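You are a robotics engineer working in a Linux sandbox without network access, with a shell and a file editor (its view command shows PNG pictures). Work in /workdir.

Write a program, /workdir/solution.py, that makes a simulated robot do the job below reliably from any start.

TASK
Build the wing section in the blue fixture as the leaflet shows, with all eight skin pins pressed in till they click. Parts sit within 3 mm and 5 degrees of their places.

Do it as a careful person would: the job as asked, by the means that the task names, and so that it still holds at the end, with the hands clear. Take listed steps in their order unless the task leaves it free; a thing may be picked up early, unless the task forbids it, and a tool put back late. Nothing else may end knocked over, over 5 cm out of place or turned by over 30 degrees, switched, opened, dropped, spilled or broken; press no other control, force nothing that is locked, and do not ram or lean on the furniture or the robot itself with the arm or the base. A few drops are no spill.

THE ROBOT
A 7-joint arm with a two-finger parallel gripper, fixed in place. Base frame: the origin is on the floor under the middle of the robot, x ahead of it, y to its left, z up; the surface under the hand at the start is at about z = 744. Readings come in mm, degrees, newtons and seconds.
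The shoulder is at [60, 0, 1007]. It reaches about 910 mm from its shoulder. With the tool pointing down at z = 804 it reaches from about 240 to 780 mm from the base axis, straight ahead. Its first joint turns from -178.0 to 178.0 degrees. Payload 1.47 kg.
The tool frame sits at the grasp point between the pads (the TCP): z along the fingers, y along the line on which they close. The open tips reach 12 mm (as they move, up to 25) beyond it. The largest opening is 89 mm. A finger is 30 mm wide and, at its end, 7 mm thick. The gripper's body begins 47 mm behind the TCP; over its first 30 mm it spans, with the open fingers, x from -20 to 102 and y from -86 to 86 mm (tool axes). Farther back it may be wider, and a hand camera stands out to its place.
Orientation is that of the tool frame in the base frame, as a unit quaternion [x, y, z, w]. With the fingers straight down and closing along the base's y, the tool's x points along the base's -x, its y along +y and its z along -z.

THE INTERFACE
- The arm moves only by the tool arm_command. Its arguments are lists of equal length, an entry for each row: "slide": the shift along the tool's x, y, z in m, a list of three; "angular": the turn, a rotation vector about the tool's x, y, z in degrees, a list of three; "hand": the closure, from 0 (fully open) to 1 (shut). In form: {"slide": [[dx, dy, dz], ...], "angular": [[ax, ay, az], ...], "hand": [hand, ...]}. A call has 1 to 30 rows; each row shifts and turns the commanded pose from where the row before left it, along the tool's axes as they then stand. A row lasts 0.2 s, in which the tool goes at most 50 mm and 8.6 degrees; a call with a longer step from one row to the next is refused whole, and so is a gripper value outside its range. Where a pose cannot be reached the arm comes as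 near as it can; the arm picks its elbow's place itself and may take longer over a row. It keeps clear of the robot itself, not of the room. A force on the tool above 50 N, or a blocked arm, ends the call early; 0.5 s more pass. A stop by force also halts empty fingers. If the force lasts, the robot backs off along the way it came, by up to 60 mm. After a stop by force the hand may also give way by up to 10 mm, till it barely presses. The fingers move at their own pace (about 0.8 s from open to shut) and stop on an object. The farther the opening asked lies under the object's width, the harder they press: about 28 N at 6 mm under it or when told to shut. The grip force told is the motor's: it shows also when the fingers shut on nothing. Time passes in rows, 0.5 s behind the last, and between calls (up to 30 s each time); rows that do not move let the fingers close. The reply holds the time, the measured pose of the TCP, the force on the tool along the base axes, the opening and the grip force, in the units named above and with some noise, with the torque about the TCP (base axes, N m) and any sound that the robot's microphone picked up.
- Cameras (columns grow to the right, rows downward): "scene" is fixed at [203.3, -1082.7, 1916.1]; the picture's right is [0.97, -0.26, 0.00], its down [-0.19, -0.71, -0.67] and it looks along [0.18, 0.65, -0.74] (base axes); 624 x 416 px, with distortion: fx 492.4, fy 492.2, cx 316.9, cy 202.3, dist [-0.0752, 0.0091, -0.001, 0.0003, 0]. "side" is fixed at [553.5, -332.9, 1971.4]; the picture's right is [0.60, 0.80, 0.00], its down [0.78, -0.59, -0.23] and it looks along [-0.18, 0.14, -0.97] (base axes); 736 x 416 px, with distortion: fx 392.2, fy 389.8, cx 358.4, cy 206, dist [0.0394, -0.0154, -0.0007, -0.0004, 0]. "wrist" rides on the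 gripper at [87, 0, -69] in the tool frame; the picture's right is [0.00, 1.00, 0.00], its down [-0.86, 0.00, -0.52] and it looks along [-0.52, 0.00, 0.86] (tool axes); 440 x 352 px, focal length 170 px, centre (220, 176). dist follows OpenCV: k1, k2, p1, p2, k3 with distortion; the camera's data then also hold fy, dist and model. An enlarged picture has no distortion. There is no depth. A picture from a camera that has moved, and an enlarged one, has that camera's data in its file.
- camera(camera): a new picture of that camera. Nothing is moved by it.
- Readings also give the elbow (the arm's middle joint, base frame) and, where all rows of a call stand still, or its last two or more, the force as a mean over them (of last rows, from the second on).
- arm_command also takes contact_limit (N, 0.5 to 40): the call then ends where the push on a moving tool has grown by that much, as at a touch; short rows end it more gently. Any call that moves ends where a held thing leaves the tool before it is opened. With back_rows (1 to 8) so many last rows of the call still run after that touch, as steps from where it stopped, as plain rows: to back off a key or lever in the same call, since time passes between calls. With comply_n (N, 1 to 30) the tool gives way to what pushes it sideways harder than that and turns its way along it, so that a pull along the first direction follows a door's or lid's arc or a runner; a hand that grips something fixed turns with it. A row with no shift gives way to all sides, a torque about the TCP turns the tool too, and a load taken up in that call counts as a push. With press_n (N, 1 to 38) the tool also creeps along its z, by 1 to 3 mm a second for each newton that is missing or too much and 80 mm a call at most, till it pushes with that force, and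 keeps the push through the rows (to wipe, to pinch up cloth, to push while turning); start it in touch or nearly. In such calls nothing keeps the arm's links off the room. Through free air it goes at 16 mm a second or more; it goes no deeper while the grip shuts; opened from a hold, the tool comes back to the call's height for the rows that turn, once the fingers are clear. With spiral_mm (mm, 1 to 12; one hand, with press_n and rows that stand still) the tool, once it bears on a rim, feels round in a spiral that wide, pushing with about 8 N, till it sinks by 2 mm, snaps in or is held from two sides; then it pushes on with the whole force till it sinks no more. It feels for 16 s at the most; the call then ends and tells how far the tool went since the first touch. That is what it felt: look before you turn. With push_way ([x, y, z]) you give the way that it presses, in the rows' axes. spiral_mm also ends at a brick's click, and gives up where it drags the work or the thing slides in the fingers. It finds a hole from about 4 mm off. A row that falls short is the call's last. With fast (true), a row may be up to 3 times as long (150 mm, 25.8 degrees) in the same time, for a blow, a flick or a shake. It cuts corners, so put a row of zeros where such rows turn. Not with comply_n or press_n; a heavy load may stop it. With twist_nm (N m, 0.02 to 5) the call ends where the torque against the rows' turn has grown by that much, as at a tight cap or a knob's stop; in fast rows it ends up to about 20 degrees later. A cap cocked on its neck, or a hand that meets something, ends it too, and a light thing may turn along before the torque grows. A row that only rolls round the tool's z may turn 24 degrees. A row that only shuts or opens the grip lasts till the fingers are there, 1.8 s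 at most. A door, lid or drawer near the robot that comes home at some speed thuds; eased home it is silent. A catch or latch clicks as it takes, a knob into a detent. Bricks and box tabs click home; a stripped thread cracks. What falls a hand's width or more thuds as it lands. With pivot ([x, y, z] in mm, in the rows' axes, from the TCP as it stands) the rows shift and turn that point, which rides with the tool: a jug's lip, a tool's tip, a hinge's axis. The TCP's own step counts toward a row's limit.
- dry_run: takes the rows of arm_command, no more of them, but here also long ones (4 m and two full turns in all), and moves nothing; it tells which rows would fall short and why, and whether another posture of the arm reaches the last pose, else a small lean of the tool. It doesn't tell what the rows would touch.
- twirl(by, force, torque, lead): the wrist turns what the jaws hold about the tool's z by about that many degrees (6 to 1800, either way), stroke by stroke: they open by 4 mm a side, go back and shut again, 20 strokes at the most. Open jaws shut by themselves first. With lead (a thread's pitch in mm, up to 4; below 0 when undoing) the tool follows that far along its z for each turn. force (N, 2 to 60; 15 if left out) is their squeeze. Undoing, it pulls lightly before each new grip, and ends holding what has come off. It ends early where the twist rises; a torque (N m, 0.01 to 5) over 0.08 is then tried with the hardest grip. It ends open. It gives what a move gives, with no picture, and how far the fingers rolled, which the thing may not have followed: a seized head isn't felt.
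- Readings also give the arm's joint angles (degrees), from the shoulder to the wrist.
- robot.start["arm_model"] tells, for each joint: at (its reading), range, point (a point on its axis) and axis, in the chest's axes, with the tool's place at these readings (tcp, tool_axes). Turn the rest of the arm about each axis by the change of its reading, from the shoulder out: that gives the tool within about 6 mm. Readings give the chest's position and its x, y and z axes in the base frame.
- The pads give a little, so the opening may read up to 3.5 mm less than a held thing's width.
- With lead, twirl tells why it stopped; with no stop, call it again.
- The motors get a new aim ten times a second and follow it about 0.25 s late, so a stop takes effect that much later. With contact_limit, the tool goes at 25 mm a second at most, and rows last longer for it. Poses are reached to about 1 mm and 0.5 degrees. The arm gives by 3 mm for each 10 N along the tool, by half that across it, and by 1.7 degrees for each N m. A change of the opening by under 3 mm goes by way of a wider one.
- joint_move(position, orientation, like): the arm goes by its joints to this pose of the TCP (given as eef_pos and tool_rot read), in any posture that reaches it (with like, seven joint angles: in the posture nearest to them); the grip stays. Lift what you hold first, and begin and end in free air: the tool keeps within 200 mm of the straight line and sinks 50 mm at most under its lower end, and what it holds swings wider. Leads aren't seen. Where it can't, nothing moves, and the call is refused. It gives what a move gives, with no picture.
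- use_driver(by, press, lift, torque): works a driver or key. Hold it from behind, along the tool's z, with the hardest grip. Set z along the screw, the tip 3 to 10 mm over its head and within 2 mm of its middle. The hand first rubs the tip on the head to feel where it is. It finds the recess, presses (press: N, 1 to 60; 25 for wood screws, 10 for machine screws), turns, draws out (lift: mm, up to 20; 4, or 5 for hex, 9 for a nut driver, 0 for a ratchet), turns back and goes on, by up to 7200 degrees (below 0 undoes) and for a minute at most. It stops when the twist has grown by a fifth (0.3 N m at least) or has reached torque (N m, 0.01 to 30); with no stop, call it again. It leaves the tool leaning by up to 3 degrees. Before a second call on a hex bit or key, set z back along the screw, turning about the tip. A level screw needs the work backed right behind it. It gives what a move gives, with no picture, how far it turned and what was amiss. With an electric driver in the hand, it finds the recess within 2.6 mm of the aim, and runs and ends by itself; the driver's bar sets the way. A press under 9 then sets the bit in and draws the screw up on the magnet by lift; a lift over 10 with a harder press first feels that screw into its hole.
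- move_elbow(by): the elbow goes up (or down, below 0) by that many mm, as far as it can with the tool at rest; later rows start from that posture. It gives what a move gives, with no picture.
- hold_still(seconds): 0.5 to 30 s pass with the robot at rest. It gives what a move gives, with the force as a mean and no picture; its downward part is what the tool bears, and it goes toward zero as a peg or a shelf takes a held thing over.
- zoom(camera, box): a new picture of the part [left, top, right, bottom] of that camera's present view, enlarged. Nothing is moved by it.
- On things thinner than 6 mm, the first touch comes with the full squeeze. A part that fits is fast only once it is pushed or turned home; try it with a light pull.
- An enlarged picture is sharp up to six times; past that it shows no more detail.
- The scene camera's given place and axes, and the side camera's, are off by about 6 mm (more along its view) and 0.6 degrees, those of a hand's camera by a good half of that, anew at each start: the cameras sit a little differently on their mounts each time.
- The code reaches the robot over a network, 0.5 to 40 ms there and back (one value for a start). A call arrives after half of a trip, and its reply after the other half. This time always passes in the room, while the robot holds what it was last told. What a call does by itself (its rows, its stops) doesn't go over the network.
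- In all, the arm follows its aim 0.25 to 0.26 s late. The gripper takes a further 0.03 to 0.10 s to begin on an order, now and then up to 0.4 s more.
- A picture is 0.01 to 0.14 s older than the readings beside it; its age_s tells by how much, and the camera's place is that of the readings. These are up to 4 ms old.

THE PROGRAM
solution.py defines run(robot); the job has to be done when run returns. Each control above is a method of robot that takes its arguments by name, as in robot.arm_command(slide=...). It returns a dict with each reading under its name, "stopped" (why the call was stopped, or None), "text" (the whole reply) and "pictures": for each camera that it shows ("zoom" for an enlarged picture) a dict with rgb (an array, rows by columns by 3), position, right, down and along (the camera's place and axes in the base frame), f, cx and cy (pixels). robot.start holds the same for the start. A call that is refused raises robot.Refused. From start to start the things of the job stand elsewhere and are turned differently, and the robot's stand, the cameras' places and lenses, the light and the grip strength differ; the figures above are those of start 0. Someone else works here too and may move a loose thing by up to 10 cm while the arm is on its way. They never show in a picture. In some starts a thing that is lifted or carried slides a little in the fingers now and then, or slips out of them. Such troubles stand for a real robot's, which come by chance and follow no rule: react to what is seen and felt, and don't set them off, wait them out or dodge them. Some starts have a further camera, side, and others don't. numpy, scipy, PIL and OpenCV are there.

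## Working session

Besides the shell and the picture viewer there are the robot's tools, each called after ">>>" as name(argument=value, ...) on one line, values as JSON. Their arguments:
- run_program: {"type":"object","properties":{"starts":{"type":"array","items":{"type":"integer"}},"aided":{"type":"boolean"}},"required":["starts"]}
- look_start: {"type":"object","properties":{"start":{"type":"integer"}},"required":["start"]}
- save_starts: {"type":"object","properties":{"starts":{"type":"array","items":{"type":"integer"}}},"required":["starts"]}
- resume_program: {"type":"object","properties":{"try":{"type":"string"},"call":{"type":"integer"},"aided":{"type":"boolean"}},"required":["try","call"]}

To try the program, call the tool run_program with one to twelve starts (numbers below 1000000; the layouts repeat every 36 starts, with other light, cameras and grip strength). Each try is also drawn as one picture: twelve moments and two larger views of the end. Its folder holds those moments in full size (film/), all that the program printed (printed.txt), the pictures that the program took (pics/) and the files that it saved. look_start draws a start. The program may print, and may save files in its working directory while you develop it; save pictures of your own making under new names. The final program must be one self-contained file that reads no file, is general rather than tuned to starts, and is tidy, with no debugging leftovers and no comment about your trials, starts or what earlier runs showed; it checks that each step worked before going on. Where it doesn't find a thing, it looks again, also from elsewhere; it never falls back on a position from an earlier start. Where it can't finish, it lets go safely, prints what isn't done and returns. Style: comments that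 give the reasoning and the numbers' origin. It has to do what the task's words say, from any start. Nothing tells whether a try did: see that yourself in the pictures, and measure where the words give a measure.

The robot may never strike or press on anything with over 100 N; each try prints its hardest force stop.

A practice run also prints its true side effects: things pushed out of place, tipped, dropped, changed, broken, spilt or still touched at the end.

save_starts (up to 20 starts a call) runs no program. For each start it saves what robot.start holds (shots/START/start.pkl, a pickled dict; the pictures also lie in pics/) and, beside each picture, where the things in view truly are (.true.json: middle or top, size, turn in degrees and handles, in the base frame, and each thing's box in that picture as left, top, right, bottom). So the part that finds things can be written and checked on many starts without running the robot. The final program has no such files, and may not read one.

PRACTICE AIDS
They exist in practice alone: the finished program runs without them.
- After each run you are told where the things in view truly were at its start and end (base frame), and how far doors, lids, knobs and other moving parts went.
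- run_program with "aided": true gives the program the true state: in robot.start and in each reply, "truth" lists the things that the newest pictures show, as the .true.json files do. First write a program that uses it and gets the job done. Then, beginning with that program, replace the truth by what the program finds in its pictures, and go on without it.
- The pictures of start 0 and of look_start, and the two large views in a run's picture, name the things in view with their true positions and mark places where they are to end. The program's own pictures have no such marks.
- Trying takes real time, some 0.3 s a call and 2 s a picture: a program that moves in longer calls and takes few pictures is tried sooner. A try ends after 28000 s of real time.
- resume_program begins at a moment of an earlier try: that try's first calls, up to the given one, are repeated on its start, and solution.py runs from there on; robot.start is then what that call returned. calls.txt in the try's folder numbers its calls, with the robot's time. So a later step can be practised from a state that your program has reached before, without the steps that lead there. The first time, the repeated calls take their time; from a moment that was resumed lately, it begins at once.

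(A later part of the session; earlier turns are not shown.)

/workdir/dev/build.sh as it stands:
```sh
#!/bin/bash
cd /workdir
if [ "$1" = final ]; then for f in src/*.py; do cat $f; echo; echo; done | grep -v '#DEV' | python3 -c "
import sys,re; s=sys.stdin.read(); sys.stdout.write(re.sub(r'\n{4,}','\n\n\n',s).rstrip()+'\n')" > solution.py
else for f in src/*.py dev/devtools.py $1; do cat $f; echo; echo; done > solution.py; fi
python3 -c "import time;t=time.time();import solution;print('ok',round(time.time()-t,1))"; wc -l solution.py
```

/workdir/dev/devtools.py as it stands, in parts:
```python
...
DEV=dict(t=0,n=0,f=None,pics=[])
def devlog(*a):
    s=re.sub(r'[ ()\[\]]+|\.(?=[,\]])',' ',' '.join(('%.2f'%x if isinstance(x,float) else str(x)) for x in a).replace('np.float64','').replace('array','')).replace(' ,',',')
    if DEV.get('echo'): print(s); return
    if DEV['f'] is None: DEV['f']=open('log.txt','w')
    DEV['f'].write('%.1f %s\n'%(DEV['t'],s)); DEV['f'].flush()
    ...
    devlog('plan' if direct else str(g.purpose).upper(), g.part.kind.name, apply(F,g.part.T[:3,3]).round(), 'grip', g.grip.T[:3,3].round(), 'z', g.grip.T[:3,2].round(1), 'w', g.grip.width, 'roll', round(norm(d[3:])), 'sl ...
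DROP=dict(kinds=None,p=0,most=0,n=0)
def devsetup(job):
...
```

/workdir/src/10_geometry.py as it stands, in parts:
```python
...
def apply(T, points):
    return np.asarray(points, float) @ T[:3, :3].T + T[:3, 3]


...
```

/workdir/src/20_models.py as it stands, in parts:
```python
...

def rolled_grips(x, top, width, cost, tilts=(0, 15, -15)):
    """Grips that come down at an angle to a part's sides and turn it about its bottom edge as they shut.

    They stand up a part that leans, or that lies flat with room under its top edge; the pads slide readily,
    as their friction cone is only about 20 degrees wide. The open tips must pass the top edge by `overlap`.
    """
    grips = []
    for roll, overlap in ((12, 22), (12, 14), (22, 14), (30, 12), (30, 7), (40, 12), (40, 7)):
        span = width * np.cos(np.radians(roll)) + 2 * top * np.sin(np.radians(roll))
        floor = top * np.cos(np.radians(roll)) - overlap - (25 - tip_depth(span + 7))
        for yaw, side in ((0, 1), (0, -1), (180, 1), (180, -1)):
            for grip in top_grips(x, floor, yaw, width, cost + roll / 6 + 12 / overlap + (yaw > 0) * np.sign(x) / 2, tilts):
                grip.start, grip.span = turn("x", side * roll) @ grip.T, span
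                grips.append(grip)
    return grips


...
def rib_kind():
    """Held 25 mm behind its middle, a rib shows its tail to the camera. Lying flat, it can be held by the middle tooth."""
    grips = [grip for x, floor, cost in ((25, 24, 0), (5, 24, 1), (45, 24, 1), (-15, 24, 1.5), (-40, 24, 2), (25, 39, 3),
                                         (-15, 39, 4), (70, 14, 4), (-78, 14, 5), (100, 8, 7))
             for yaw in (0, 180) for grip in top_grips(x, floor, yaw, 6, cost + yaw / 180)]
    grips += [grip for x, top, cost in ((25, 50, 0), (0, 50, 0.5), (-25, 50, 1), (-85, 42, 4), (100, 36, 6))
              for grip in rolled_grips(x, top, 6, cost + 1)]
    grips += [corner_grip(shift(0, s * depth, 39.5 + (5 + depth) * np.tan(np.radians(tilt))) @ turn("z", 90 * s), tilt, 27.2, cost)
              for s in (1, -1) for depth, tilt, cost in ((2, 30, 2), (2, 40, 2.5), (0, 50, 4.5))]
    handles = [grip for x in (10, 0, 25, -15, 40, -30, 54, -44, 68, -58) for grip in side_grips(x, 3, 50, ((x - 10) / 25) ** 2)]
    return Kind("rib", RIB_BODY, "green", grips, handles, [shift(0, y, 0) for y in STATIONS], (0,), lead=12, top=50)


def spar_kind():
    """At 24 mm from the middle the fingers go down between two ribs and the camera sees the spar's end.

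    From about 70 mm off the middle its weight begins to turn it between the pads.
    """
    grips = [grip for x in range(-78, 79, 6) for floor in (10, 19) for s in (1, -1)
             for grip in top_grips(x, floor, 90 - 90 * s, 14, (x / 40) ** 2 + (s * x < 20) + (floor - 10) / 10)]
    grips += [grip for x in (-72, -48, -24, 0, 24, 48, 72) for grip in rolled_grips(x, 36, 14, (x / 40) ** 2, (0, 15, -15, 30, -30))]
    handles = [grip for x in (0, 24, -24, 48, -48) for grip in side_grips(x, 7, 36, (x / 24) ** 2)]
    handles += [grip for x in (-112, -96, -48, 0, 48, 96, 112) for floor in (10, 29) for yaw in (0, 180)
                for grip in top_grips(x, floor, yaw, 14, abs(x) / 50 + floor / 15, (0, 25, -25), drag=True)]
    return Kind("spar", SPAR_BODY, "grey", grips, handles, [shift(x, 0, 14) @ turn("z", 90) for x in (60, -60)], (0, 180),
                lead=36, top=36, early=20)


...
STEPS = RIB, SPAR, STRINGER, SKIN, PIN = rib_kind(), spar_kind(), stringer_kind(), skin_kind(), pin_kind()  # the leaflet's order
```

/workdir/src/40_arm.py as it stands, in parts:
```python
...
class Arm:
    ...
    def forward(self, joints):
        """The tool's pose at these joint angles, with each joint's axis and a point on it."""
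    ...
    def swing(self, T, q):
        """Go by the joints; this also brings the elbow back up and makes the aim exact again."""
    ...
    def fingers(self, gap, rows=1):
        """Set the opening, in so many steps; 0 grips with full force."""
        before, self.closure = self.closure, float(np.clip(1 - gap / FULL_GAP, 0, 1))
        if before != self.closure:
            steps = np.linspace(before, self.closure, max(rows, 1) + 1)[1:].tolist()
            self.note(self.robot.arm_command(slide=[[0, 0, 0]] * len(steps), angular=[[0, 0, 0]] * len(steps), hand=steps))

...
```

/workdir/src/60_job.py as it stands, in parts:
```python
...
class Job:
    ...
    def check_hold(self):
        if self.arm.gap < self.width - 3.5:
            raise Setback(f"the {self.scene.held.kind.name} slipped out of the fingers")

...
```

View /workdir/pics/s1.png

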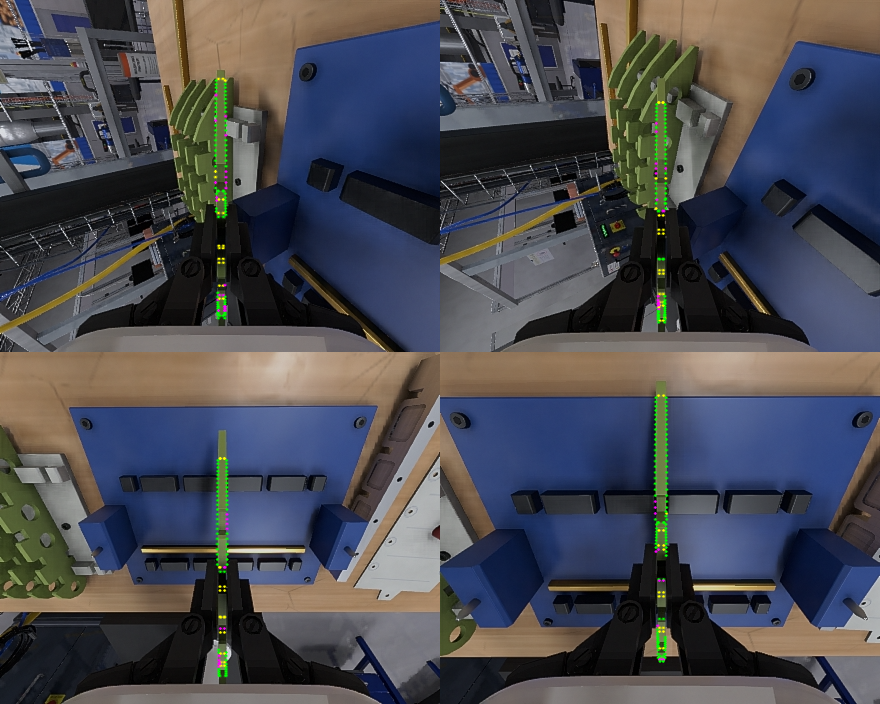

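```bash
cd /workdir; python3 - <<'EOF'
p='src/20_models.py'; s=open(p).read()
s=s.replace("def rolled_grips(x, top, width, cost, tilts=(0, 15, -15)):","def rolled_grips(x, top, width, cost, most, tilts):")
s=s.replace("""        span = width * np.cos(np.radians(roll))""","""        if roll > most:
            break
        span = width * np.cos(np.radians(roll))""")
s=s.replace("rolled_grips(x, top, 6, cost + 1)]","rolled_grips(x, top, 6, cost + 1, 22, (0, 15, -15))]").replace("(x / 40) ** 2, (0, 15, -15, 30, -30))]","(x / 40) ** 2, 40, (0, 15, -15, 30, -30))]")
open(p,'w').write(s)
p='dev/devtools.py'; s=open(p).read()
i=s.index("DROP=dict")
s=s[:i]+'''DROP=dict(p={},most={},n={},last=None,limit=1500)
def devstop(job,kind):
    if DEV['t']>DROP['limit']: print('DEV TIME LIMIT'); return True
    names=[k.name for k in STEPS]
    return DROP['last'] and names.index(kind.name)>names.index(DROP['last'])
def devdrop(job,where,route=None):
    if 'rng' not in DROP: DROP['rng']=np.random.default_rng(int(abs(np.sum(job.robot.start['pictures']['wrist']['rgb'].astype(np.int64))))+DROP.get('salt',0))
    part=job.scene.held
    if part is None or part.kind.name not in DROP['p']: return
    name=part.kind.name
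    if DROP['n'].get(name,0)>=DROP['most'].get(name,1): return
    if id(part) in DROP.setdefault('done',[]) or DROP['rng'].random()>DROP['p'][name]*(0.6 if where=='lift' else 1): return
    arm=job.arm; DROP['n'][name]=DROP['n'].get(name,0)+1; DROP['done'].append(id(part))
    if route:
        s=DROP['rng'].uniform(.05,1); q=arm.joints+s*(route[0][1]-arm.joints); T=arm.forward(q)[0]; arm.swing(T,q)
    devlog('DROP',part.kind.name,where,apply(inv(job.scene.fixture),(arm.T@job.scene.grip)[:3,3]).round())
    arm.fingers(job.width+DROP['rng'].uniform(3,8)); arm.fingers(0); job.check_hold()
'''
open(p,'w').write(s)
EOF
cat > dev/x_mix.py <<'EOF'
DROP.update(p=dict(rib=0.2,spar=0.45,stringer=0.3,skin=0.4,pin=0.2), most=dict(pin=2))
EOF
python3 dev/t4.py 0 8 2>&1 | tail -3; dev/build.sh dev/x_mix.py
```

```text
    t=time.time(); g=job.plan(P,F@seat)
                     ~~~~~~~~^^^^^^^^^^
TypeError: Job.plan() takes 2 positional arguments but 3 were given
ok 1.7
1739 solution.py
```

>>> run_program(starts=[48,49,50,51,52,53,54,55,72,77,80,83], aided=true)

```text
start 48: the program ran to its end; ended at 406 s after 283 calls; force stops 0; side effects: none; picture: runs/013_start48/film.png
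truly, at the start (base frame, mm): wing rib middle [116.0, 594.0, 773.0], turned -45.0 degrees; wing rib middle [140.0, 570.0, 773.0], turned -45.0 degrees; wing rib middle [165.0, 546.0, 773.0], turned -45.0 degrees; wing rib middle [189.0, 522.0, 773.0], turned -45.0 degrees; wing rib middle [213.0, 498.0, 773.0], turned -45.0 degrees; wing spar middle [497.0, 253.0, 758.0], turned 37.0 degrees; stringer middle [91.0, 645.0, 746.0], turned 50.0 degrees; wing spar middle [489.0, 173.0, 758.0], turned 43.0 degrees; stringer middle [-5.0, 668.0, 746.0], turned -152.0 degrees; skin panel middle [627.0, 123.0, 754.0], turned 47.0 degrees; skin pin middle [584.0, -55.0, 771.0], turned 45.0 degrees; skin pin middle [610.0, -30.0, 771.0], turned 45.0 degrees; skin pin middle [635.0, -4.0, 771.0], turned 45.0 degrees; skin pin middle [660.0, 21.0, 771.0], turned 45.0 degrees; skin pin middle [686.0, 47.0, 771.0], turned 45.0 degrees; skin pin middle [711.0, 72.0, 771.0], turned 45.0 degrees
truly, at the end (base frame, mm): wing rib middle [291.0, 434.0, 777.0], turned -45.0 degrees; wing rib middle [325.0, 400.0, 777.0], turned -45.0 degrees; wing rib middle [359.0, 366.0, 777.0], turned -45.0 degrees; wing rib middle [393.0, 332.0, 777.0], turned -45.0 degrees; wing rib middle [427.0, 298.0, 777.0], turned -45.0 degrees; wing spar middle [510.0, 262.0, 747.0], turned 51.0 degrees; stringer middle [91.0, 645.0, 746.0], turned 50.0 degrees; wing spar middle [393.0, 400.0, 784.0], turned 135.0 degrees; stringer middle [-5.0, 668.0, 746.0], turned -152.0 degrees; skin panel middle [627.0, 123.0, 754.0], turned 47.0 degrees; skin pin middle [584.0, -55.0, 771.0], turned 45.0 degrees; skin pin middle [610.0, -30.0, 771.0], turned 45.0 degrees; skin pin middle [635.0, -4.0, 771.0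], turned 45.0 degrees; skin pin middle [660.0, 21.0, 771.0], turned 45.0 degrees; skin pin middle [686.0, 47.0, 771.0], turned 45.0 degrees; skin pin middle [711.0, 72.0, 771.0], turned 45.0 degrees
Trying again: the rib slipped out of the fingers
Putting it down here: the rib slipped out of the fingers
Trying again: the rib slipped out of the fingers
Putting it down here: the rib slipped out of the fingers
Trying again: the spar slipped out of the fingers
Putting it down here: the spar slipped out of the fingers
Stopping: there is no way to take the next spar
Not in place: 1 x spar, 2 x stringer, 1 x skin, 8 x pin

start 49: the program ran to its end; ended at 608 s after 415 calls; force stops 0; side effects: none; picture: runs/013_start49/film.png
truly, at the start (base frame, mm): wing rib middle [502.0, 438.0, 773.0], turned -90.0 degrees; wing rib middle [502.0, 404.0, 773.0], turned -90.0 degrees; wing rib middle [502.0, 370.0, 773.0], turned -90.0 degrees; wing rib middle [502.0, 336.0, 773.0], turned -90.0 degrees; wing rib middle [502.0, 302.0, 773.0], turned -90.0 degrees; wing spar middle [560.0, -74.0, 758.0], turned 12.0 degrees; stringer middle [486.0, 484.0, 746.0], turned 0.0 degrees; wing spar middle [500.0, -129.0, 758.0], turned 0.0 degrees; stringer middle [438.0, 565.0, 746.0], turned 154.0 degrees; skin panel middle [522.0, -239.0, 754.0], turned 4.0 degrees; skin pin middle [374.0, -352.0, 771.0], turned 0.0 degrees; skin pin middle [410.0, -352.0, 771.0], turned 0.0 degrees; skin pin middle [446.0, -352.0, 771.0], turned 0.0 degrees; skin pin middle [482.0, -352.0, 771.0], turned 0.0 degrees; skin pin middle [518.0, -352.0, 771.0], turned 0.0 degrees; skin pin middle [554.0, -352.0, 771.0], turned 0.0 degrees
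truly, at the end (base frame, mm): wing rib middle [513.0, 153.0, 777.0], turned -90.0 degrees; wing rib middle [513.0, 105.0, 777.0], turned -90.0 degrees; wing rib middle [513.0, 201.0, 777.0], turned -90.0 degrees; wing rib middle [512.0, 9.0, 777.0], turned -90.0 degrees; wing rib middle [512.0, 57.0, 777.0], turned -90.0 degrees; wing spar middle [560.0, 105.0, 784.0], turned 90.0 degrees; stringer middle [486.0, 484.0, 746.0], turned 0.0 degrees; wing spar middle [661.0, 84.0, 747.0], turned 86.0 degrees; stringer middle [438.0, 565.0, 746.0], turned 154.0 degrees; skin panel middle [522.0, -239.0, 754.0], turned 4.0 degrees; skin pin middle [374.0, -352.0, 771.0], turned 0.0 degrees; skin pin middle [410.0, -352.0, 771.0], turned 0.0 degrees; skin pin middle [446.0, -352.0, 771.0], turned 0.0 degrees; skin pin middle [482.0, -352.0, 771.0], turned 0.0 degrees; skin pin middle [518.0, -352.0, 771.0], turned 0.0 degrees; skin pin middle [554.0, -352.0, 771.0], turned 0.0 degrees
Trying again: the rib slipped out of the fingers
Putting it down here: the rib slipped out of the fingers
Trying again: stopped on the way: the held thing left the tool; the commanded pose is now the measured one
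Putting it down here: the rib slipped out of the fingers
Trying again: the rib slipped out of the fingers
Putting it down here: the rib slipped out of the fingers
Trying again: the rib won't go into its place
Trying again: the rib slipped out of the fingers
Putting it down here: the rib slipped out of the fingers
Trying again: the spar slipped out of the fingers
Putting it down here: the spar slipped out of the fingers
Stopping: there is no way to take the next spar
Not in place: 1 x spar, 2 x stringer, 1 x skin, 8 x pin

start 50: the program ran to its end; ended at 762 s after 527 calls; force stops 0; side effects: none; picture: runs/013_start50/film.png
truly, at the start (base frame, mm): wing rib middle [185.0, 593.0, 773.0], turned -45.0 degrees; wing rib middle [211.0, 570.0, 773.0], turned -45.0 degrees; wing rib middle [235.0, 546.0, 773.0], turned -45.0 degrees; wing rib middle [259.0, 522.0, 773.0], turned -45.0 degrees; wing rib middle [283.0, 498.0, 773.0], turned -45.0 degrees; wing spar middle [524.0, 225.0, 758.0], turned -141.0 degrees; stringer middle [130.0, 613.0, 746.0], turned 49.0 degrees; wing spar middle [600.0, 226.0, 758.0], turned 43.0 degrees; stringer middle [111.0, 700.0, 746.0], turned 63.0 degrees; skin panel middle [673.0, 120.0, 754.0], turned 52.0 degrees; skin pin middle [655.0, -55.0, 771.0], turned 45.0 degrees; skin pin middle [680.0, -30.0, 771.0], turned 45.0 degrees; skin pin middle [706.0, -4.0, 771.0], turned 45.0 degrees; skin pin middle [731.0, 21.0, 771.0], turned 45.0 degrees; skin pin middle [757.0, 47.0, 771.0], turned 45.0 degrees; skin pin middle [782.0, 72.0, 771.0], turned 45.0 degrees
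truly, at the end (base frame, mm): wing rib middle [362.0, 434.0, 777.0], turned -45.0 degrees; wing rib middle [396.0, 400.0, 777.0], turned -45.0 degrees; wing rib middle [430.0, 366.0, 777.0], turned -45.0 degrees; wing rib middle [464.0, 332.0, 777.0], turned -45.0 degrees; wing rib middle [498.0, 298.0, 777.0], turned -45.0 degrees; wing spar middle [378.0, 315.0, 784.0], turned -45.0 degrees; stringer middle [435.0, 371.0, 796.0], turned -45.0 degrees; wing spar middle [463.0, 400.0, 784.0], turned -45.0 degrees; stringer middle [407.0, 343.0, 796.0], turned 135.0 degrees; skin panel middle [421.0, 357.0, 817.0], turned -45.0 degrees; skin pin middle [361.0, 332.0, 817.0], turned 90.0 degrees; skin pin middle [446.0, 417.0, 817.0], turned 90.0 degrees; skin pin middle [327.0, 366.0, 817.0], turned 90.0 degrees; skin pin middle [412.0, 450.0, 817.0], turned 45.0 degrees; skin pin middle [480.0, 383.0, 817.0], turned -7.0 degrees; skin pin middle [395.0, 298.0, 817.0], turned 90.0 degrees
Trying again: the rib slipped out of the fingers
Putting it down here: the rib slipped out of the fingers
Trying again: the spar slipped out of the fingers
Putting it down here: the spar slipped out of the fingers
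Trying again: the pin slipped out of the fingers
Putting it down here: the pin slipped out of the fingers
The wing section is built and all eight pins are home.

start 51: the program ran to its end; ended at 322 s after 217 calls; force stops 0; side effects: none; picture: runs/013_start51/film.png
truly, at the start (base frame, mm): wing rib middle [452.0, 338.0, 773.0], turned -90.0 degrees; wing rib middle [452.0, 304.0, 773.0], turned -90.0 degrees; wing rib middle [452.0, 270.0, 773.0], turned -90.0 degrees; wing rib middle [452.0, 236.0, 773.0], turned -90.0 degrees; wing rib middle [452.0, 202.0, 773.0], turned -90.0 degrees; wing spar middle [432.0, -177.0, 758.0], turned -1.0 degrees; stringer middle [495.0, 412.0, 746.0], turned 17.0 degrees; wing spar middle [480.0, -239.0, 758.0], turned -6.0 degrees; stringer middle [477.0, 516.0, 746.0], turned -159.0 degrees; skin panel middle [439.0, -358.0, 754.0], turned 0.0 degrees; skin pin middle [324.0, -452.0, 771.0], turned 0.0 degrees; skin pin middle [360.0, -452.0, 771.0], turned 0.0 degrees; skin pin middle [396.0, -452.0, 771.0], turned 0.0 degrees; skin pin middle [432.0, -452.0, 771.0], turned 0.0 degrees; skin pin middle [468.0, -452.0, 771.0], turned 0.0 degrees; skin pin middle [504.0, -452.0, 771.0], turned 0.0 degrees
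truly, at the end (base frame, mm): wing rib middle [462.0, 53.0, 777.0], turned -90.0 degrees; wing rib middle [462.0, 5.0, 777.0], turned -90.0 degrees; wing rib middle [462.0, -43.0, 777.0], turned -90.0 degrees; wing rib middle [463.0, -91.0, 777.0], turned -90.0 degrees; wing rib middle [462.0, 101.0, 777.0], turned -90.0 degrees; wing spar middle [510.0, 6.0, 784.0], turned 90.0 degrees; stringer middle [495.0, 412.0, 746.0], turned 17.0 degrees; wing spar middle [488.0, -219.0, 758.0], turned 2.0 degrees; stringer middle [477.0, 516.0, 746.0], turned -159.0 degrees; skin panel middle [439.0, -358.0, 754.0], turned 0.0 degrees; skin pin middle [324.0, -452.0, 771.0], turned 0.0 degrees; skin pin middle [360.0, -452.0, 771.0], turned 0.0 degrees; skin pin middle [396.0, -452.0, 771.0], turned 0.0 degrees; skin pin middle [432.0, -452.0, 771.0], turned 0.0 degrees; skin pin middle [468.0, -452.0, 771.0], turned 0.0 degrees; skin pin middle [504.0, -452.0, 771.0], turned 0.0 degrees
Trying again: the rib slipped out of the fingers
Putting it down here: the rib slipped out of the fingers
Trying again: the spar slipped out of the fingers
Putting it down here: the spar slipped out of the fingers
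Stopping: there is no way to take the next spar
Not in place: 1 x spar, 2 x stringer, 1 x skin, 8 x pin

start 52: the program ran to its end; ended at 348 s after 238 calls; force stops 0; side effects: none; picture: runs/013_start52/film.png
truly, at the start (base frame, mm): wing rib middle [452.0, 238.0, 773.0], turned -90.0 degrees; wing rib middle [452.0, 204.0, 773.0], turned -90.0 degrees; wing rib middle [452.0, 170.0, 773.0], turned -90.0 degrees; wing rib middle [452.0, 136.0, 773.0], turned -90.0 degrees; wing rib middle [452.0, 102.0, 773.0], turned -90.0 degrees; wing spar middle [402.0, -273.0, 758.0], turned -10.0 degrees; stringer middle [519.0, 303.0, 746.0], turned -10.0 degrees; wing spar middle [394.0, -331.0, 758.0], turned 3.0 degrees; stringer middle [461.0, 400.0, 746.0], turned 159.0 degrees; skin panel middle [483.0, -441.0, 754.0], turned 4.0 degrees; skin pin middle [324.0, -552.0, 771.0], turned 0.0 degrees; skin pin middle [360.0, -552.0, 771.0], turned 0.0 degrees; skin pin middle [396.0, -552.0, 771.0], turned 0.0 degrees; skin pin middle [432.0, -552.0, 771.0], turned 0.0 degrees; skin pin middle [468.0, -552.0, 771.0], turned 0.0 degrees; skin pin middle [504.0, -552.0, 771.0], turned 0.0 degrees
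truly, at the end (base frame, mm): wing rib middle [463.0, -47.0, 777.0], turned -90.0 degrees; wing rib middle [463.0, -95.0, 777.0], turned -90.0 degrees; wing rib middle [463.0, -143.0, 777.0], turned -90.0 degrees; wing rib middle [462.0, 1.0, 777.0], turned -90.0 degrees; wing rib middle [463.0, -191.0, 777.0], turned -90.0 degrees; wing spar middle [400.0, -273.0, 758.0], turned -9.0 degrees; stringer middle [519.0, 303.0, 746.0], turned -10.0 degrees; wing spar middle [510.0, -96.0, 784.0], turned -90.0 degrees; stringer middle [461.0, 400.0, 746.0], turned 159.0 degrees; skin panel middle [483.0, -441.0, 754.0], turned 4.0 degrees; skin pin middle [324.0, -552.0, 771.0], turned 0.0 degrees; skin pin middle [360.0, -552.0, 771.0], turned 0.0 degrees; skin pin middle [396.0, -552.0, 771.0], turned 0.0 degrees; skin pin middle [432.0, -552.0, 771.0], turned 0.0 degrees; skin pin middle [468.0, -552.0, 771.0], turned 0.0 degrees; skin pin middle [504.0, -552.0, 771.0], turned 0.0 degrees
Trying again: the rib slipped out of the fingers
Putting it down here: the rib slipped out of the fingers
Trying again: the spar slipped out of the fingers
Putting it down here: the spar slipped out of the fingers
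Stopping: there is no way to take the next spar
Not in place: 1 x spar, 2 x stringer, 1 x skin, 8 x pin

start 53: the program ran to its end; ended at 1064 s after 705 calls; force stops 0; side effects: none; picture: runs/013_start53/film.png
truly, at the start (base frame, mm): wing rib middle [223.0, 559.0, 773.0], turned -45.0 degrees; wing rib middle [247.0, 535.0, 773.0], turned -45.0 degrees; wing rib middle [271.0, 511.0, 773.0], turned -45.0 degrees; wing rib middle [295.0, 487.0, 773.0], turned -45.0 degrees; wing rib middle [319.0, 463.0, 773.0], turned -45.0 degrees; wing spar middle [604.0, 193.0, 758.0], turned 43.0 degrees; stringer middle [114.0, 706.0, 746.0], turned 34.0 degrees; wing spar middle [622.0, 156.0, 758.0], turned 45.0 degrees; stringer middle [202.0, 620.0, 746.0], turned 33.0 degrees; skin panel middle [711.0, 101.0, 754.0], turned -139.0 degrees; skin pin middle [690.0, -91.0, 771.0], turned 45.0 degrees; skin pin middle [716.0, -65.0, 771.0], turned 45.0 degrees; skin pin middle [741.0, -40.0, 771.0], turned 45.0 degrees; skin pin middle [767.0, -14.0, 771.0], turned 45.0 degrees; skin pin middle [792.0, 11.0, 771.0], turned 45.0 degrees; skin pin middle [817.0, 37.0, 771.0], turned 45.0 degrees
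truly, at the end (base frame, mm): wing rib middle [397.0, 398.0, 777.0], turned -45.0 degrees; wing rib middle [431.0, 364.0, 777.0], turned -45.0 degrees; wing rib middle [465.0, 330.0, 777.0], turned -45.0 degrees; wing rib middle [499.0, 296.0, 777.0], turned -45.0 degrees; wing rib middle [532.0, 262.0, 777.0], turned -45.0 degrees; wing spar middle [498.0, 364.0, 784.0], turned -45.0 degrees; stringer middle [441.0, 308.0, 796.0], turned -45.0 degrees; wing spar middle [414.0, 279.0, 784.0], turned -45.0 degrees; stringer middle [470.0, 336.0, 796.0], turned -45.0 degrees; skin panel middle [456.0, 322.0, 817.0], turned 135.0 degrees; skin pin middle [736.0, -12.0, 746.0], turned -37.0 degrees; skin pin middle [448.0, 415.0, 817.0], turned 90.0 degrees; skin pin middle [689.0, 262.0, 746.0], turned 171.0 degrees; skin pin middle [363.0, 330.0, 817.0], turned 90.0 degrees; skin pin middle [482.0, 381.0, 817.0], turned 90.0 degrees; skin pin middle [397.0, 296.0, 817.0], turned 90.0 degrees
Trying again: the rib slipped out of the fingers
Putting it down here: the rib slipped out of the fingers
Trying again: the stringer slipped out of the fingers
Putting it down here: the stringer slipped out of the fingers
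Trying again: the pin slipped out of the fingers
Putting it down here: the pin slipped out of the fingers
Trying again: the pin slipped out of the fingers
Putting it down here: the pin slipped out of the fingers
Stopping: there is no way to take the next pin
Not in place: 2 x pin

start 54: the program ran to its end; ended at 942 s after 672 calls; force stops 0; side effects: none; picture: runs/013_start54/film.png
truly, at the start (base frame, mm): wing rib middle [402.0, 338.0, 773.0], turned -90.0 degrees; wing rib middle [402.0, 304.0, 773.0], turned -90.0 degrees; wing rib middle [402.0, 270.0, 773.0], turned -90.0 degrees; wing rib middle [402.0, 236.0, 773.0], turned -90.0 degrees; wing rib middle [402.0, 202.0, 773.0], turned -90.0 degrees; wing spar middle [368.0, -171.0, 758.0], turned 7.0 degrees; stringer middle [446.0, 402.0, 746.0], turned -4.0 degrees; wing spar middle [418.0, -240.0, 758.0], turned 0.0 degrees; stringer middle [504.0, 478.0, 746.0], turned -19.0 degrees; skin panel middle [404.0, -351.0, 754.0], turned -3.0 degrees; skin pin middle [274.0, -452.0, 771.0], turned 0.0 degrees; skin pin middle [310.0, -452.0, 771.0], turned 0.0 degrees; skin pin middle [346.0, -452.0, 771.0], turned 0.0 degrees; skin pin middle [382.0, -452.0, 771.0], turned 0.0 degrees; skin pin middle [418.0, -452.0, 771.0], turned 0.0 degrees; skin pin middle [454.0, -452.0, 771.0], turned 0.0 degrees
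truly, at the end (base frame, mm): wing rib middle [412.0, 101.0, 777.0], turned -90.0 degrees; wing rib middle [412.0, 53.0, 777.0], turned -90.0 degrees; wing rib middle [412.0, 5.0, 777.0], turned -90.0 degrees; wing rib middle [412.0, -43.0, 777.0], turned -90.0 degrees; wing rib middle [412.0, -91.0, 777.0], turned -90.0 degrees; wing spar middle [340.0, 5.0, 784.0], turned -90.0 degrees; stringer middle [420.0, 4.0, 796.0], turned 90.0 degrees; wing spar middle [460.0, 5.0, 784.0], turned 90.0 degrees; stringer middle [380.0, 4.0, 796.0], turned 90.0 degrees; skin panel middle [400.0, 5.0, 817.0], turned 90.0 degrees; skin pin middle [340.0, -67.0, 816.0], turned 45.0 degrees; skin pin middle [460.0, -67.0, 817.0], turned 45.0 degrees; skin pin middle [340.0, -19.0, 817.0], turned 45.0 degrees; skin pin middle [460.0, -19.0, 817.0], turned 45.0 degrees; skin pin middle [339.0, 29.0, 817.0], turned 45.0 degrees; skin pin middle [460.0, 29.0, 817.0], turned -149.0 degrees
Trying again: the rib slipped out of the fingers
Putting it down here: the rib slipped out of the fingers
Trying again: the stringer slipped out of the fingers
Putting it down here: the stringer slipped out of the fingers
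Trying again: the skin slipped out of the fingers
Putting it down here: the skin slipped out of the fingers
Trying again: the pin slipped out of the fingers
Putting it down here: the pin slipped out of the fingers
Trying again: the pin slipped out of the fingers
Putting it down here: the pin slipped out of the fingers
The wing section is built and all eight pins are home.

start 55: the program ran to its end; ended at 584 s after 382 calls; force stops 0; side effects: none; picture: runs/013_start55/film.png
truly, at the start (base frame, mm): wing rib middle [452.0, 388.0, 773.0], turned -90.0 degrees; wing rib middle [452.0, 354.0, 773.0], turned -90.0 degrees; wing rib middle [452.0, 320.0, 773.0], turned -90.0 degrees; wing rib middle [452.0, 286.0, 773.0], turned -90.0 degrees; wing rib middle [454.0, 252.0, 773.0], turned -90.0 degrees; wing spar middle [509.0, -113.0, 758.0], turned 3.0 degrees; stringer middle [506.0, 425.0, 746.0], turned 0.0 degrees; wing spar middle [472.0, -166.0, 758.0], turned -3.0 degrees; stringer middle [462.0, 525.0, 746.0], turned -7.0 degrees; skin panel middle [432.0, -289.0, 754.0], turned -5.0 degrees; skin pin middle [324.0, -402.0, 771.0], turned 0.0 degrees; skin pin middle [360.0, -402.0, 771.0], turned 0.0 degrees; skin pin middle [396.0, -402.0, 771.0], turned 0.0 degrees; skin pin middle [432.0, -402.0, 771.0], turned 0.0 degrees; skin pin middle [468.0, -402.0, 771.0], turned 0.0 degrees; skin pin middle [504.0, -402.0, 771.0], turned 0.0 degrees
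truly, at the end (base frame, mm): wing rib middle [462.0, 103.0, 777.0], turned -90.0 degrees; wing rib middle [462.0, 55.0, 777.0], turned -90.0 degrees; wing rib middle [463.0, 151.0, 777.0], turned -90.0 degrees; wing rib middle [462.0, 7.0, 777.0], turned -90.0 degrees; wing rib middle [462.0, -41.0, 777.0], turned -90.0 degrees; wing spar middle [509.0, -114.0, 758.0], turned 7.0 degrees; stringer middle [506.0, 425.0, 746.0], turned 0.0 degrees; wing spar middle [510.0, 55.0, 784.0], turned 90.0 degrees; stringer middle [462.0, 525.0, 746.0], turned -7.0 degrees; skin panel middle [432.0, -289.0, 754.0], turned -5.0 degrees; skin pin middle [324.0, -402.0, 771.0], turned 0.0 degrees; skin pin middle [360.0, -402.0, 771.0], turned 0.0 degrees; skin pin middle [396.0, -402.0, 771.0], turned 0.0 degrees; skin pin middle [432.0, -402.0, 771.0], turned 0.0 degrees; skin pin middle [468.0, -402.0, 771.0], turned 0.0 degrees; skin pin middle [504.0, -402.0, 771.0], turned 0.0 degrees
Trying again: the rib slipped out of the fingers
Putting it down here: the rib slipped out of the fingers
Trying again: the rib slipped out of the fingers
Putting it down here: the rib slipped out of the fingers
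Trying again: the rib slipped out of the fingers
Putting it down here: the rib slipped out of the fingers
Trying again: the spar slipped out of the fingers
Putting it down here: the spar slipped out of the fingers
Trying again: the fingers shut to 0.0 mm, not on the spar
Trying again: the spar slipped out of the fingers
Putting it down here: the spar slipped out of the fingers
Trying again: the spar slipped out of the fingers
Putting it down here: the spar slipped out of the fingers
Stopping: there is no way to take the next spar
Not in place: 1 x spar, 2 x stringer, 1 x skin, 8 x pin

start 72: the program ran to its end; ended at 322 s after 220 calls; force stops 0; side effects: none; picture: runs/013_start72/film.png
truly, at the start (base frame, mm): wing rib middle [402.0, 238.0, 773.0], turned -90.0 degrees; wing rib middle [402.0, 204.0, 773.0], turned -90.0 degrees; wing rib middle [402.0, 170.0, 773.0], turned -90.0 degrees; wing rib middle [402.0, 136.0, 773.0], turned -90.0 degrees; wing rib middle [402.0, 102.0, 773.0], turned -90.0 degrees; wing spar middle [416.0, -267.0, 758.0], turned -4.0 degrees; stringer middle [349.0, 287.0, 746.0], turned 4.0 degrees; wing spar middle [413.0, -314.0, 758.0], turned 0.0 degrees; stringer middle [516.0, 391.0, 746.0], turned 27.0 degrees; skin panel middle [615.0, -452.0, 754.0], turned 1.0 degrees; skin pin middle [274.0, -552.0, 771.0], turned 0.0 degrees; skin pin middle [310.0, -552.0, 771.0], turned 0.0 degrees; skin pin middle [346.0, -552.0, 771.0], turned 0.0 degrees; skin pin middle [382.0, -552.0, 771.0], turned 0.0 degrees; skin pin middle [418.0, -552.0, 771.0], turned 0.0 degrees; skin pin middle [454.0, -552.0, 771.0], turned 0.0 degrees
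truly, at the end (base frame, mm): wing rib middle [413.0, 1.0, 777.0], turned -90.0 degrees; wing rib middle [413.0, -47.0, 777.0], turned -90.0 degrees; wing rib middle [413.0, -95.0, 777.0], turned -90.0 degrees; wing rib middle [413.0, -143.0, 777.0], turned -90.0 degrees; wing rib middle [413.0, -191.0, 777.0], turned -90.0 degrees; wing spar middle [460.0, -95.0, 784.0], turned -90.0 degrees; stringer middle [349.0, 287.0, 746.0], turned 4.0 degrees; wing spar middle [418.0, -304.0, 758.0], turned -5.0 degrees; stringer middle [516.0, 391.0, 746.0], turned 27.0 degrees; skin panel middle [615.0, -452.0, 754.0], turned 1.0 degrees; skin pin middle [274.0, -552.0, 771.0], turned 0.0 degrees; skin pin middle [310.0, -552.0, 771.0], turned 0.0 degrees; skin pin middle [346.0, -552.0, 771.0], turned 0.0 degrees; skin pin middle [382.0, -552.0, 771.0], turned 0.0 degrees; skin pin middle [418.0, -552.0, 771.0], turned 0.0 degrees; skin pin middle [454.0, -552.0, 771.0], turned 0.0 degrees
Trying again: the rib slipped out of the fingers
Putting it down here: the rib slipped out of the fingers
Trying again: the spar slipped out of the fingers
Putting it down here: the spar slipped out of the fingers
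Stopping: there is no way to take the next spar
Not in place: 1 x spar, 2 x stringer, 1 x skin, 8 x pin

start 77: the program ran to its end; ended at 984 s after 669 calls; force stops 0; side effects: wing pin on the floor; picture: runs/013_start77/film.png
truly, at the start (base frame, mm): wing rib middle [552.0, 388.0, 773.0], turned -90.0 degrees; wing rib middle [552.0, 354.0, 773.0], turned -90.0 degrees; wing rib middle [552.0, 320.0, 773.0], turned -90.0 degrees; wing rib middle [552.0, 286.0, 773.0], turned -90.0 degrees; wing rib middle [552.0, 252.0, 773.0], turned -90.0 degrees; wing spar middle [570.0, -141.0, 758.0], turned 0.0 degrees; stringer middle [548.0, 421.0, 746.0], turned 2.0 degrees; wing spar middle [494.0, -191.0, 758.0], turned -174.0 degrees; stringer middle [688.0, 507.0, 746.0], turned 176.0 degrees; skin panel middle [523.0, -304.0, 754.0], turned -1.0 degrees; skin pin middle [424.0, -402.0, 771.0], turned 0.0 degrees; skin pin middle [460.0, -402.0, 771.0], turned 0.0 degrees; skin pin middle [496.0, -402.0, 771.0], turned 0.0 degrees; skin pin middle [532.0, -402.0, 771.0], turned 0.0 degrees; skin pin middle [568.0, -402.0, 771.0], turned 0.0 degrees; skin pin middle [604.0, -402.0, 771.0], turned 0.0 degrees
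truly, at the end (base frame, mm): wing rib middle [562.0, 151.0, 777.0], turned -90.0 degrees; wing rib middle [563.0, 103.0, 777.0], turned -90.0 degrees; wing rib middle [563.0, 55.0, 777.0], turned -90.0 degrees; wing rib middle [562.0, 7.0, 777.0], turned -90.0 degrees; wing rib middle [562.0, -41.0, 777.0], turned -90.0 degrees; wing spar middle [490.0, 55.0, 784.0], turned 90.0 degrees; stringer middle [530.0, 55.0, 796.0], turned 90.0 degrees; wing spar middle [610.0, 55.0, 784.0], turned -90.0 degrees; stringer middle [570.0, 56.0, 796.0], turned 90.0 degrees; skin panel middle [550.0, 55.0, 817.0], turned 90.0 degrees; skin pin middle [610.0, 79.0, 817.0], turned 45.0 degrees; skin pin middle [610.0, 127.0, 817.0], turned 45.0 degrees; skin pin middle [490.0, 127.0, 817.0], turned 10.0 degrees; skin pin middle [490.0, 79.0, 817.0], turned 45.0 degrees; skin pin middle [610.0, 31.0, 817.0], turned 45.0 degrees; skin pin middle [490.0, 31.0, 817.0], turned 45.0 degrees
Trying again: the rib slipped out of the fingers
Putting it down here: the rib slipped out of the fingers
Trying again: the spar slipped out of the fingers
Putting it down here: the spar slipped out of the fingers
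Trying again: the stringer slipped out of the fingers
Putting it down here: the stringer slipped out of the fingers
Trying again: the skin slipped out of the fingers
Putting it down here: the skin slipped out of the fingers
Trying again: the pin slipped out of the fingers
Putting it down here: the pin slipped out of the fingers
Trying again: the pin slipped out of the fingers
Putting it down here: the pin slipped out of the fingers
Stopping: a pin has gone astray and can't be found
Not in place: 1 x pin

start 80: the program ran to its end; ended at 583 s after 384 calls; force stops 0; side effects: none; picture: runs/013_start80/film.png
truly, at the start (base frame, mm): wing rib middle [402.0, 288.0, 773.0], turned -90.0 degrees; wing rib middle [402.0, 254.0, 773.0], turned -90.0 degrees; wing rib middle [402.0, 220.0, 773.0], turned -90.0 degrees; wing rib middle [402.0, 186.0, 773.0], turned -90.0 degrees; wing rib middle [402.0, 152.0, 773.0], turned -90.0 degrees; wing spar middle [444.0, -225.0, 758.0], turned -4.0 degrees; stringer middle [577.0, 332.0, 746.0], turned -3.0 degrees; wing spar middle [719.0, -468.0, 758.0], turned -88.0 degrees; stringer middle [391.0, 445.0, 746.0], turned 13.0 degrees; skin panel middle [389.0, -353.0, 754.0], turned -5.0 degrees; skin pin middle [274.0, -502.0, 771.0], turned 0.0 degrees; skin pin middle [310.0, -502.0, 771.0], turned 0.0 degrees; skin pin middle [346.0, -502.0, 771.0], turned 0.0 degrees; skin pin middle [382.0, -502.0, 771.0], turned 0.0 degrees; skin pin middle [418.0, -502.0, 771.0], turned 0.0 degrees; skin pin middle [454.0, -502.0, 771.0], turned 0.0 degrees
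truly, at the end (base frame, mm): wing rib middle [412.0, 3.0, 777.0], turned -90.0 degrees; wing rib middle [412.0, -45.0, 777.0], turned -90.0 degrees; wing rib middle [413.0, -93.0, 777.0], turned -90.0 degrees; wing rib middle [413.0, 51.0, 777.0], turned -90.0 degrees; wing rib middle [412.0, -141.0, 777.0], turned -90.0 degrees; wing spar middle [443.0, -226.0, 758.0], turned -4.0 degrees; stringer middle [577.0, 332.0, 746.0], turned -3.0 degrees; wing spar middle [460.0, -45.0, 784.0], turned -90.0 degrees; stringer middle [391.0, 445.0, 746.0], turned 13.0 degrees; skin panel middle [389.0, -353.0, 754.0], turned -5.0 degrees; skin pin middle [274.0, -502.0, 771.0], turned 0.0 degrees; skin pin middle [310.0, -502.0, 771.0], turned 0.0 degrees; skin pin middle [346.0, -502.0, 771.0], turned 0.0 degrees; skin pin middle [382.0, -502.0, 771.0], turned 0.0 degrees; skin pin middle [418.0, -502.0, 771.0], turned 0.0 degrees; skin pin middle [454.0, -502.0, 771.0], turned 0.0 degrees
Trying again: the rib slipped out of the fingers
Putting it down here: the rib slipped out of the fingers
Trying again: stopped on the way: the held thing left the tool; the commanded pose is now the measured one
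Putting it down here: the rib slipped out of the fingers
Trying again: the spar slipped out of the fingers
Putting it down here: the spar slipped out of the fingers
Trying again: the spar slipped out of the fingers
Putting it down here: the spar slipped out of the fingers
Stopping: there is no way to take the next spar
Not in place: 1 x spar, 2 x stringer, 1 x skin, 8 x pin

start 83: the program ran to its end; ended at 794 s after 560 calls; force stops 0; side effects: none; picture: runs/013_start83/film.png
truly, at the start (base frame, mm): wing rib middle [187.0, 524.0, 773.0], turned -45.0 degrees; wing rib middle [211.0, 500.0, 773.0], turned -45.0 degrees; wing rib middle [235.0, 475.0, 773.0], turned -45.0 degrees; wing rib middle [259.0, 451.0, 773.0], turned -45.0 degrees; wing rib middle [283.0, 427.0, 773.0], turned -45.0 degrees; wing spar middle [563.0, 181.0, 758.0], turned 51.0 degrees; stringer middle [84.0, 606.0, 746.0], turned -135.0 degrees; wing spar middle [558.0, 98.0, 758.0], turned 43.0 degrees; stringer middle [202.0, 655.0, 746.0], turned 52.0 degrees; skin panel middle [664.0, 47.0, 754.0], turned 41.0 degrees; skin pin middle [655.0, -126.0, 771.0], turned 45.0 degrees; skin pin middle [680.0, -101.0, 771.0], turned 45.0 degrees; skin pin middle [706.0, -75.0, 771.0], turned 45.0 degrees; skin pin middle [731.0, -50.0, 771.0], turned 45.0 degrees; skin pin middle [757.0, -24.0, 771.0], turned 45.0 degrees; skin pin middle [782.0, 1.0, 771.0], turned 45.0 degrees
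truly, at the end (base frame, mm): wing rib middle [362.0, 363.0, 777.0], turned -45.0 degrees; wing rib middle [396.0, 329.0, 777.0], turned -45.0 degrees; wing rib middle [430.0, 295.0, 777.0], turned -45.0 degrees; wing rib middle [464.0, 261.0, 777.0], turned -45.0 degrees; wing rib middle [498.0, 227.0, 777.0], turned -45.0 degrees; wing spar middle [378.0, 243.0, 784.0], turned -45.0 degrees; stringer middle [435.0, 300.0, 796.0], turned 135.0 degrees; wing spar middle [463.0, 329.0, 784.0], turned -45.0 degrees; stringer middle [407.0, 272.0, 796.0], turned -45.0 degrees; skin panel middle [421.0, 286.0, 817.0], turned -45.0 degrees; skin pin middle [480.0, 312.0, 817.0], turned 90.0 degrees; skin pin middle [361.0, 260.0, 817.0], turned 90.0 degrees; skin pin middle [446.0, 346.0, 817.0], turned -1.0 degrees; skin pin middle [327.0, 294.0, 817.0], turned 90.0 degrees; skin pin middle [412.0, 379.0, 817.0], turned 45.0 degrees; skin pin middle [395.0, 226.0, 817.0], turned 90.0 degrees
Trying again: the rib slipped out of the fingers
Putting it down here: the rib slipped out of the fingers
Trying again: the spar slipped out of the fingers
Putting it down here: the spar slipped out of the fingers
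Trying again: the stringer slipped out of the fingers
Putting it down here: the stringer slipped out of the fingers
Trying again: the pin slipped out of the fingers
Putting it down here: the pin slipped out of the fingers
The wing section is built and all eight pins are home.
```

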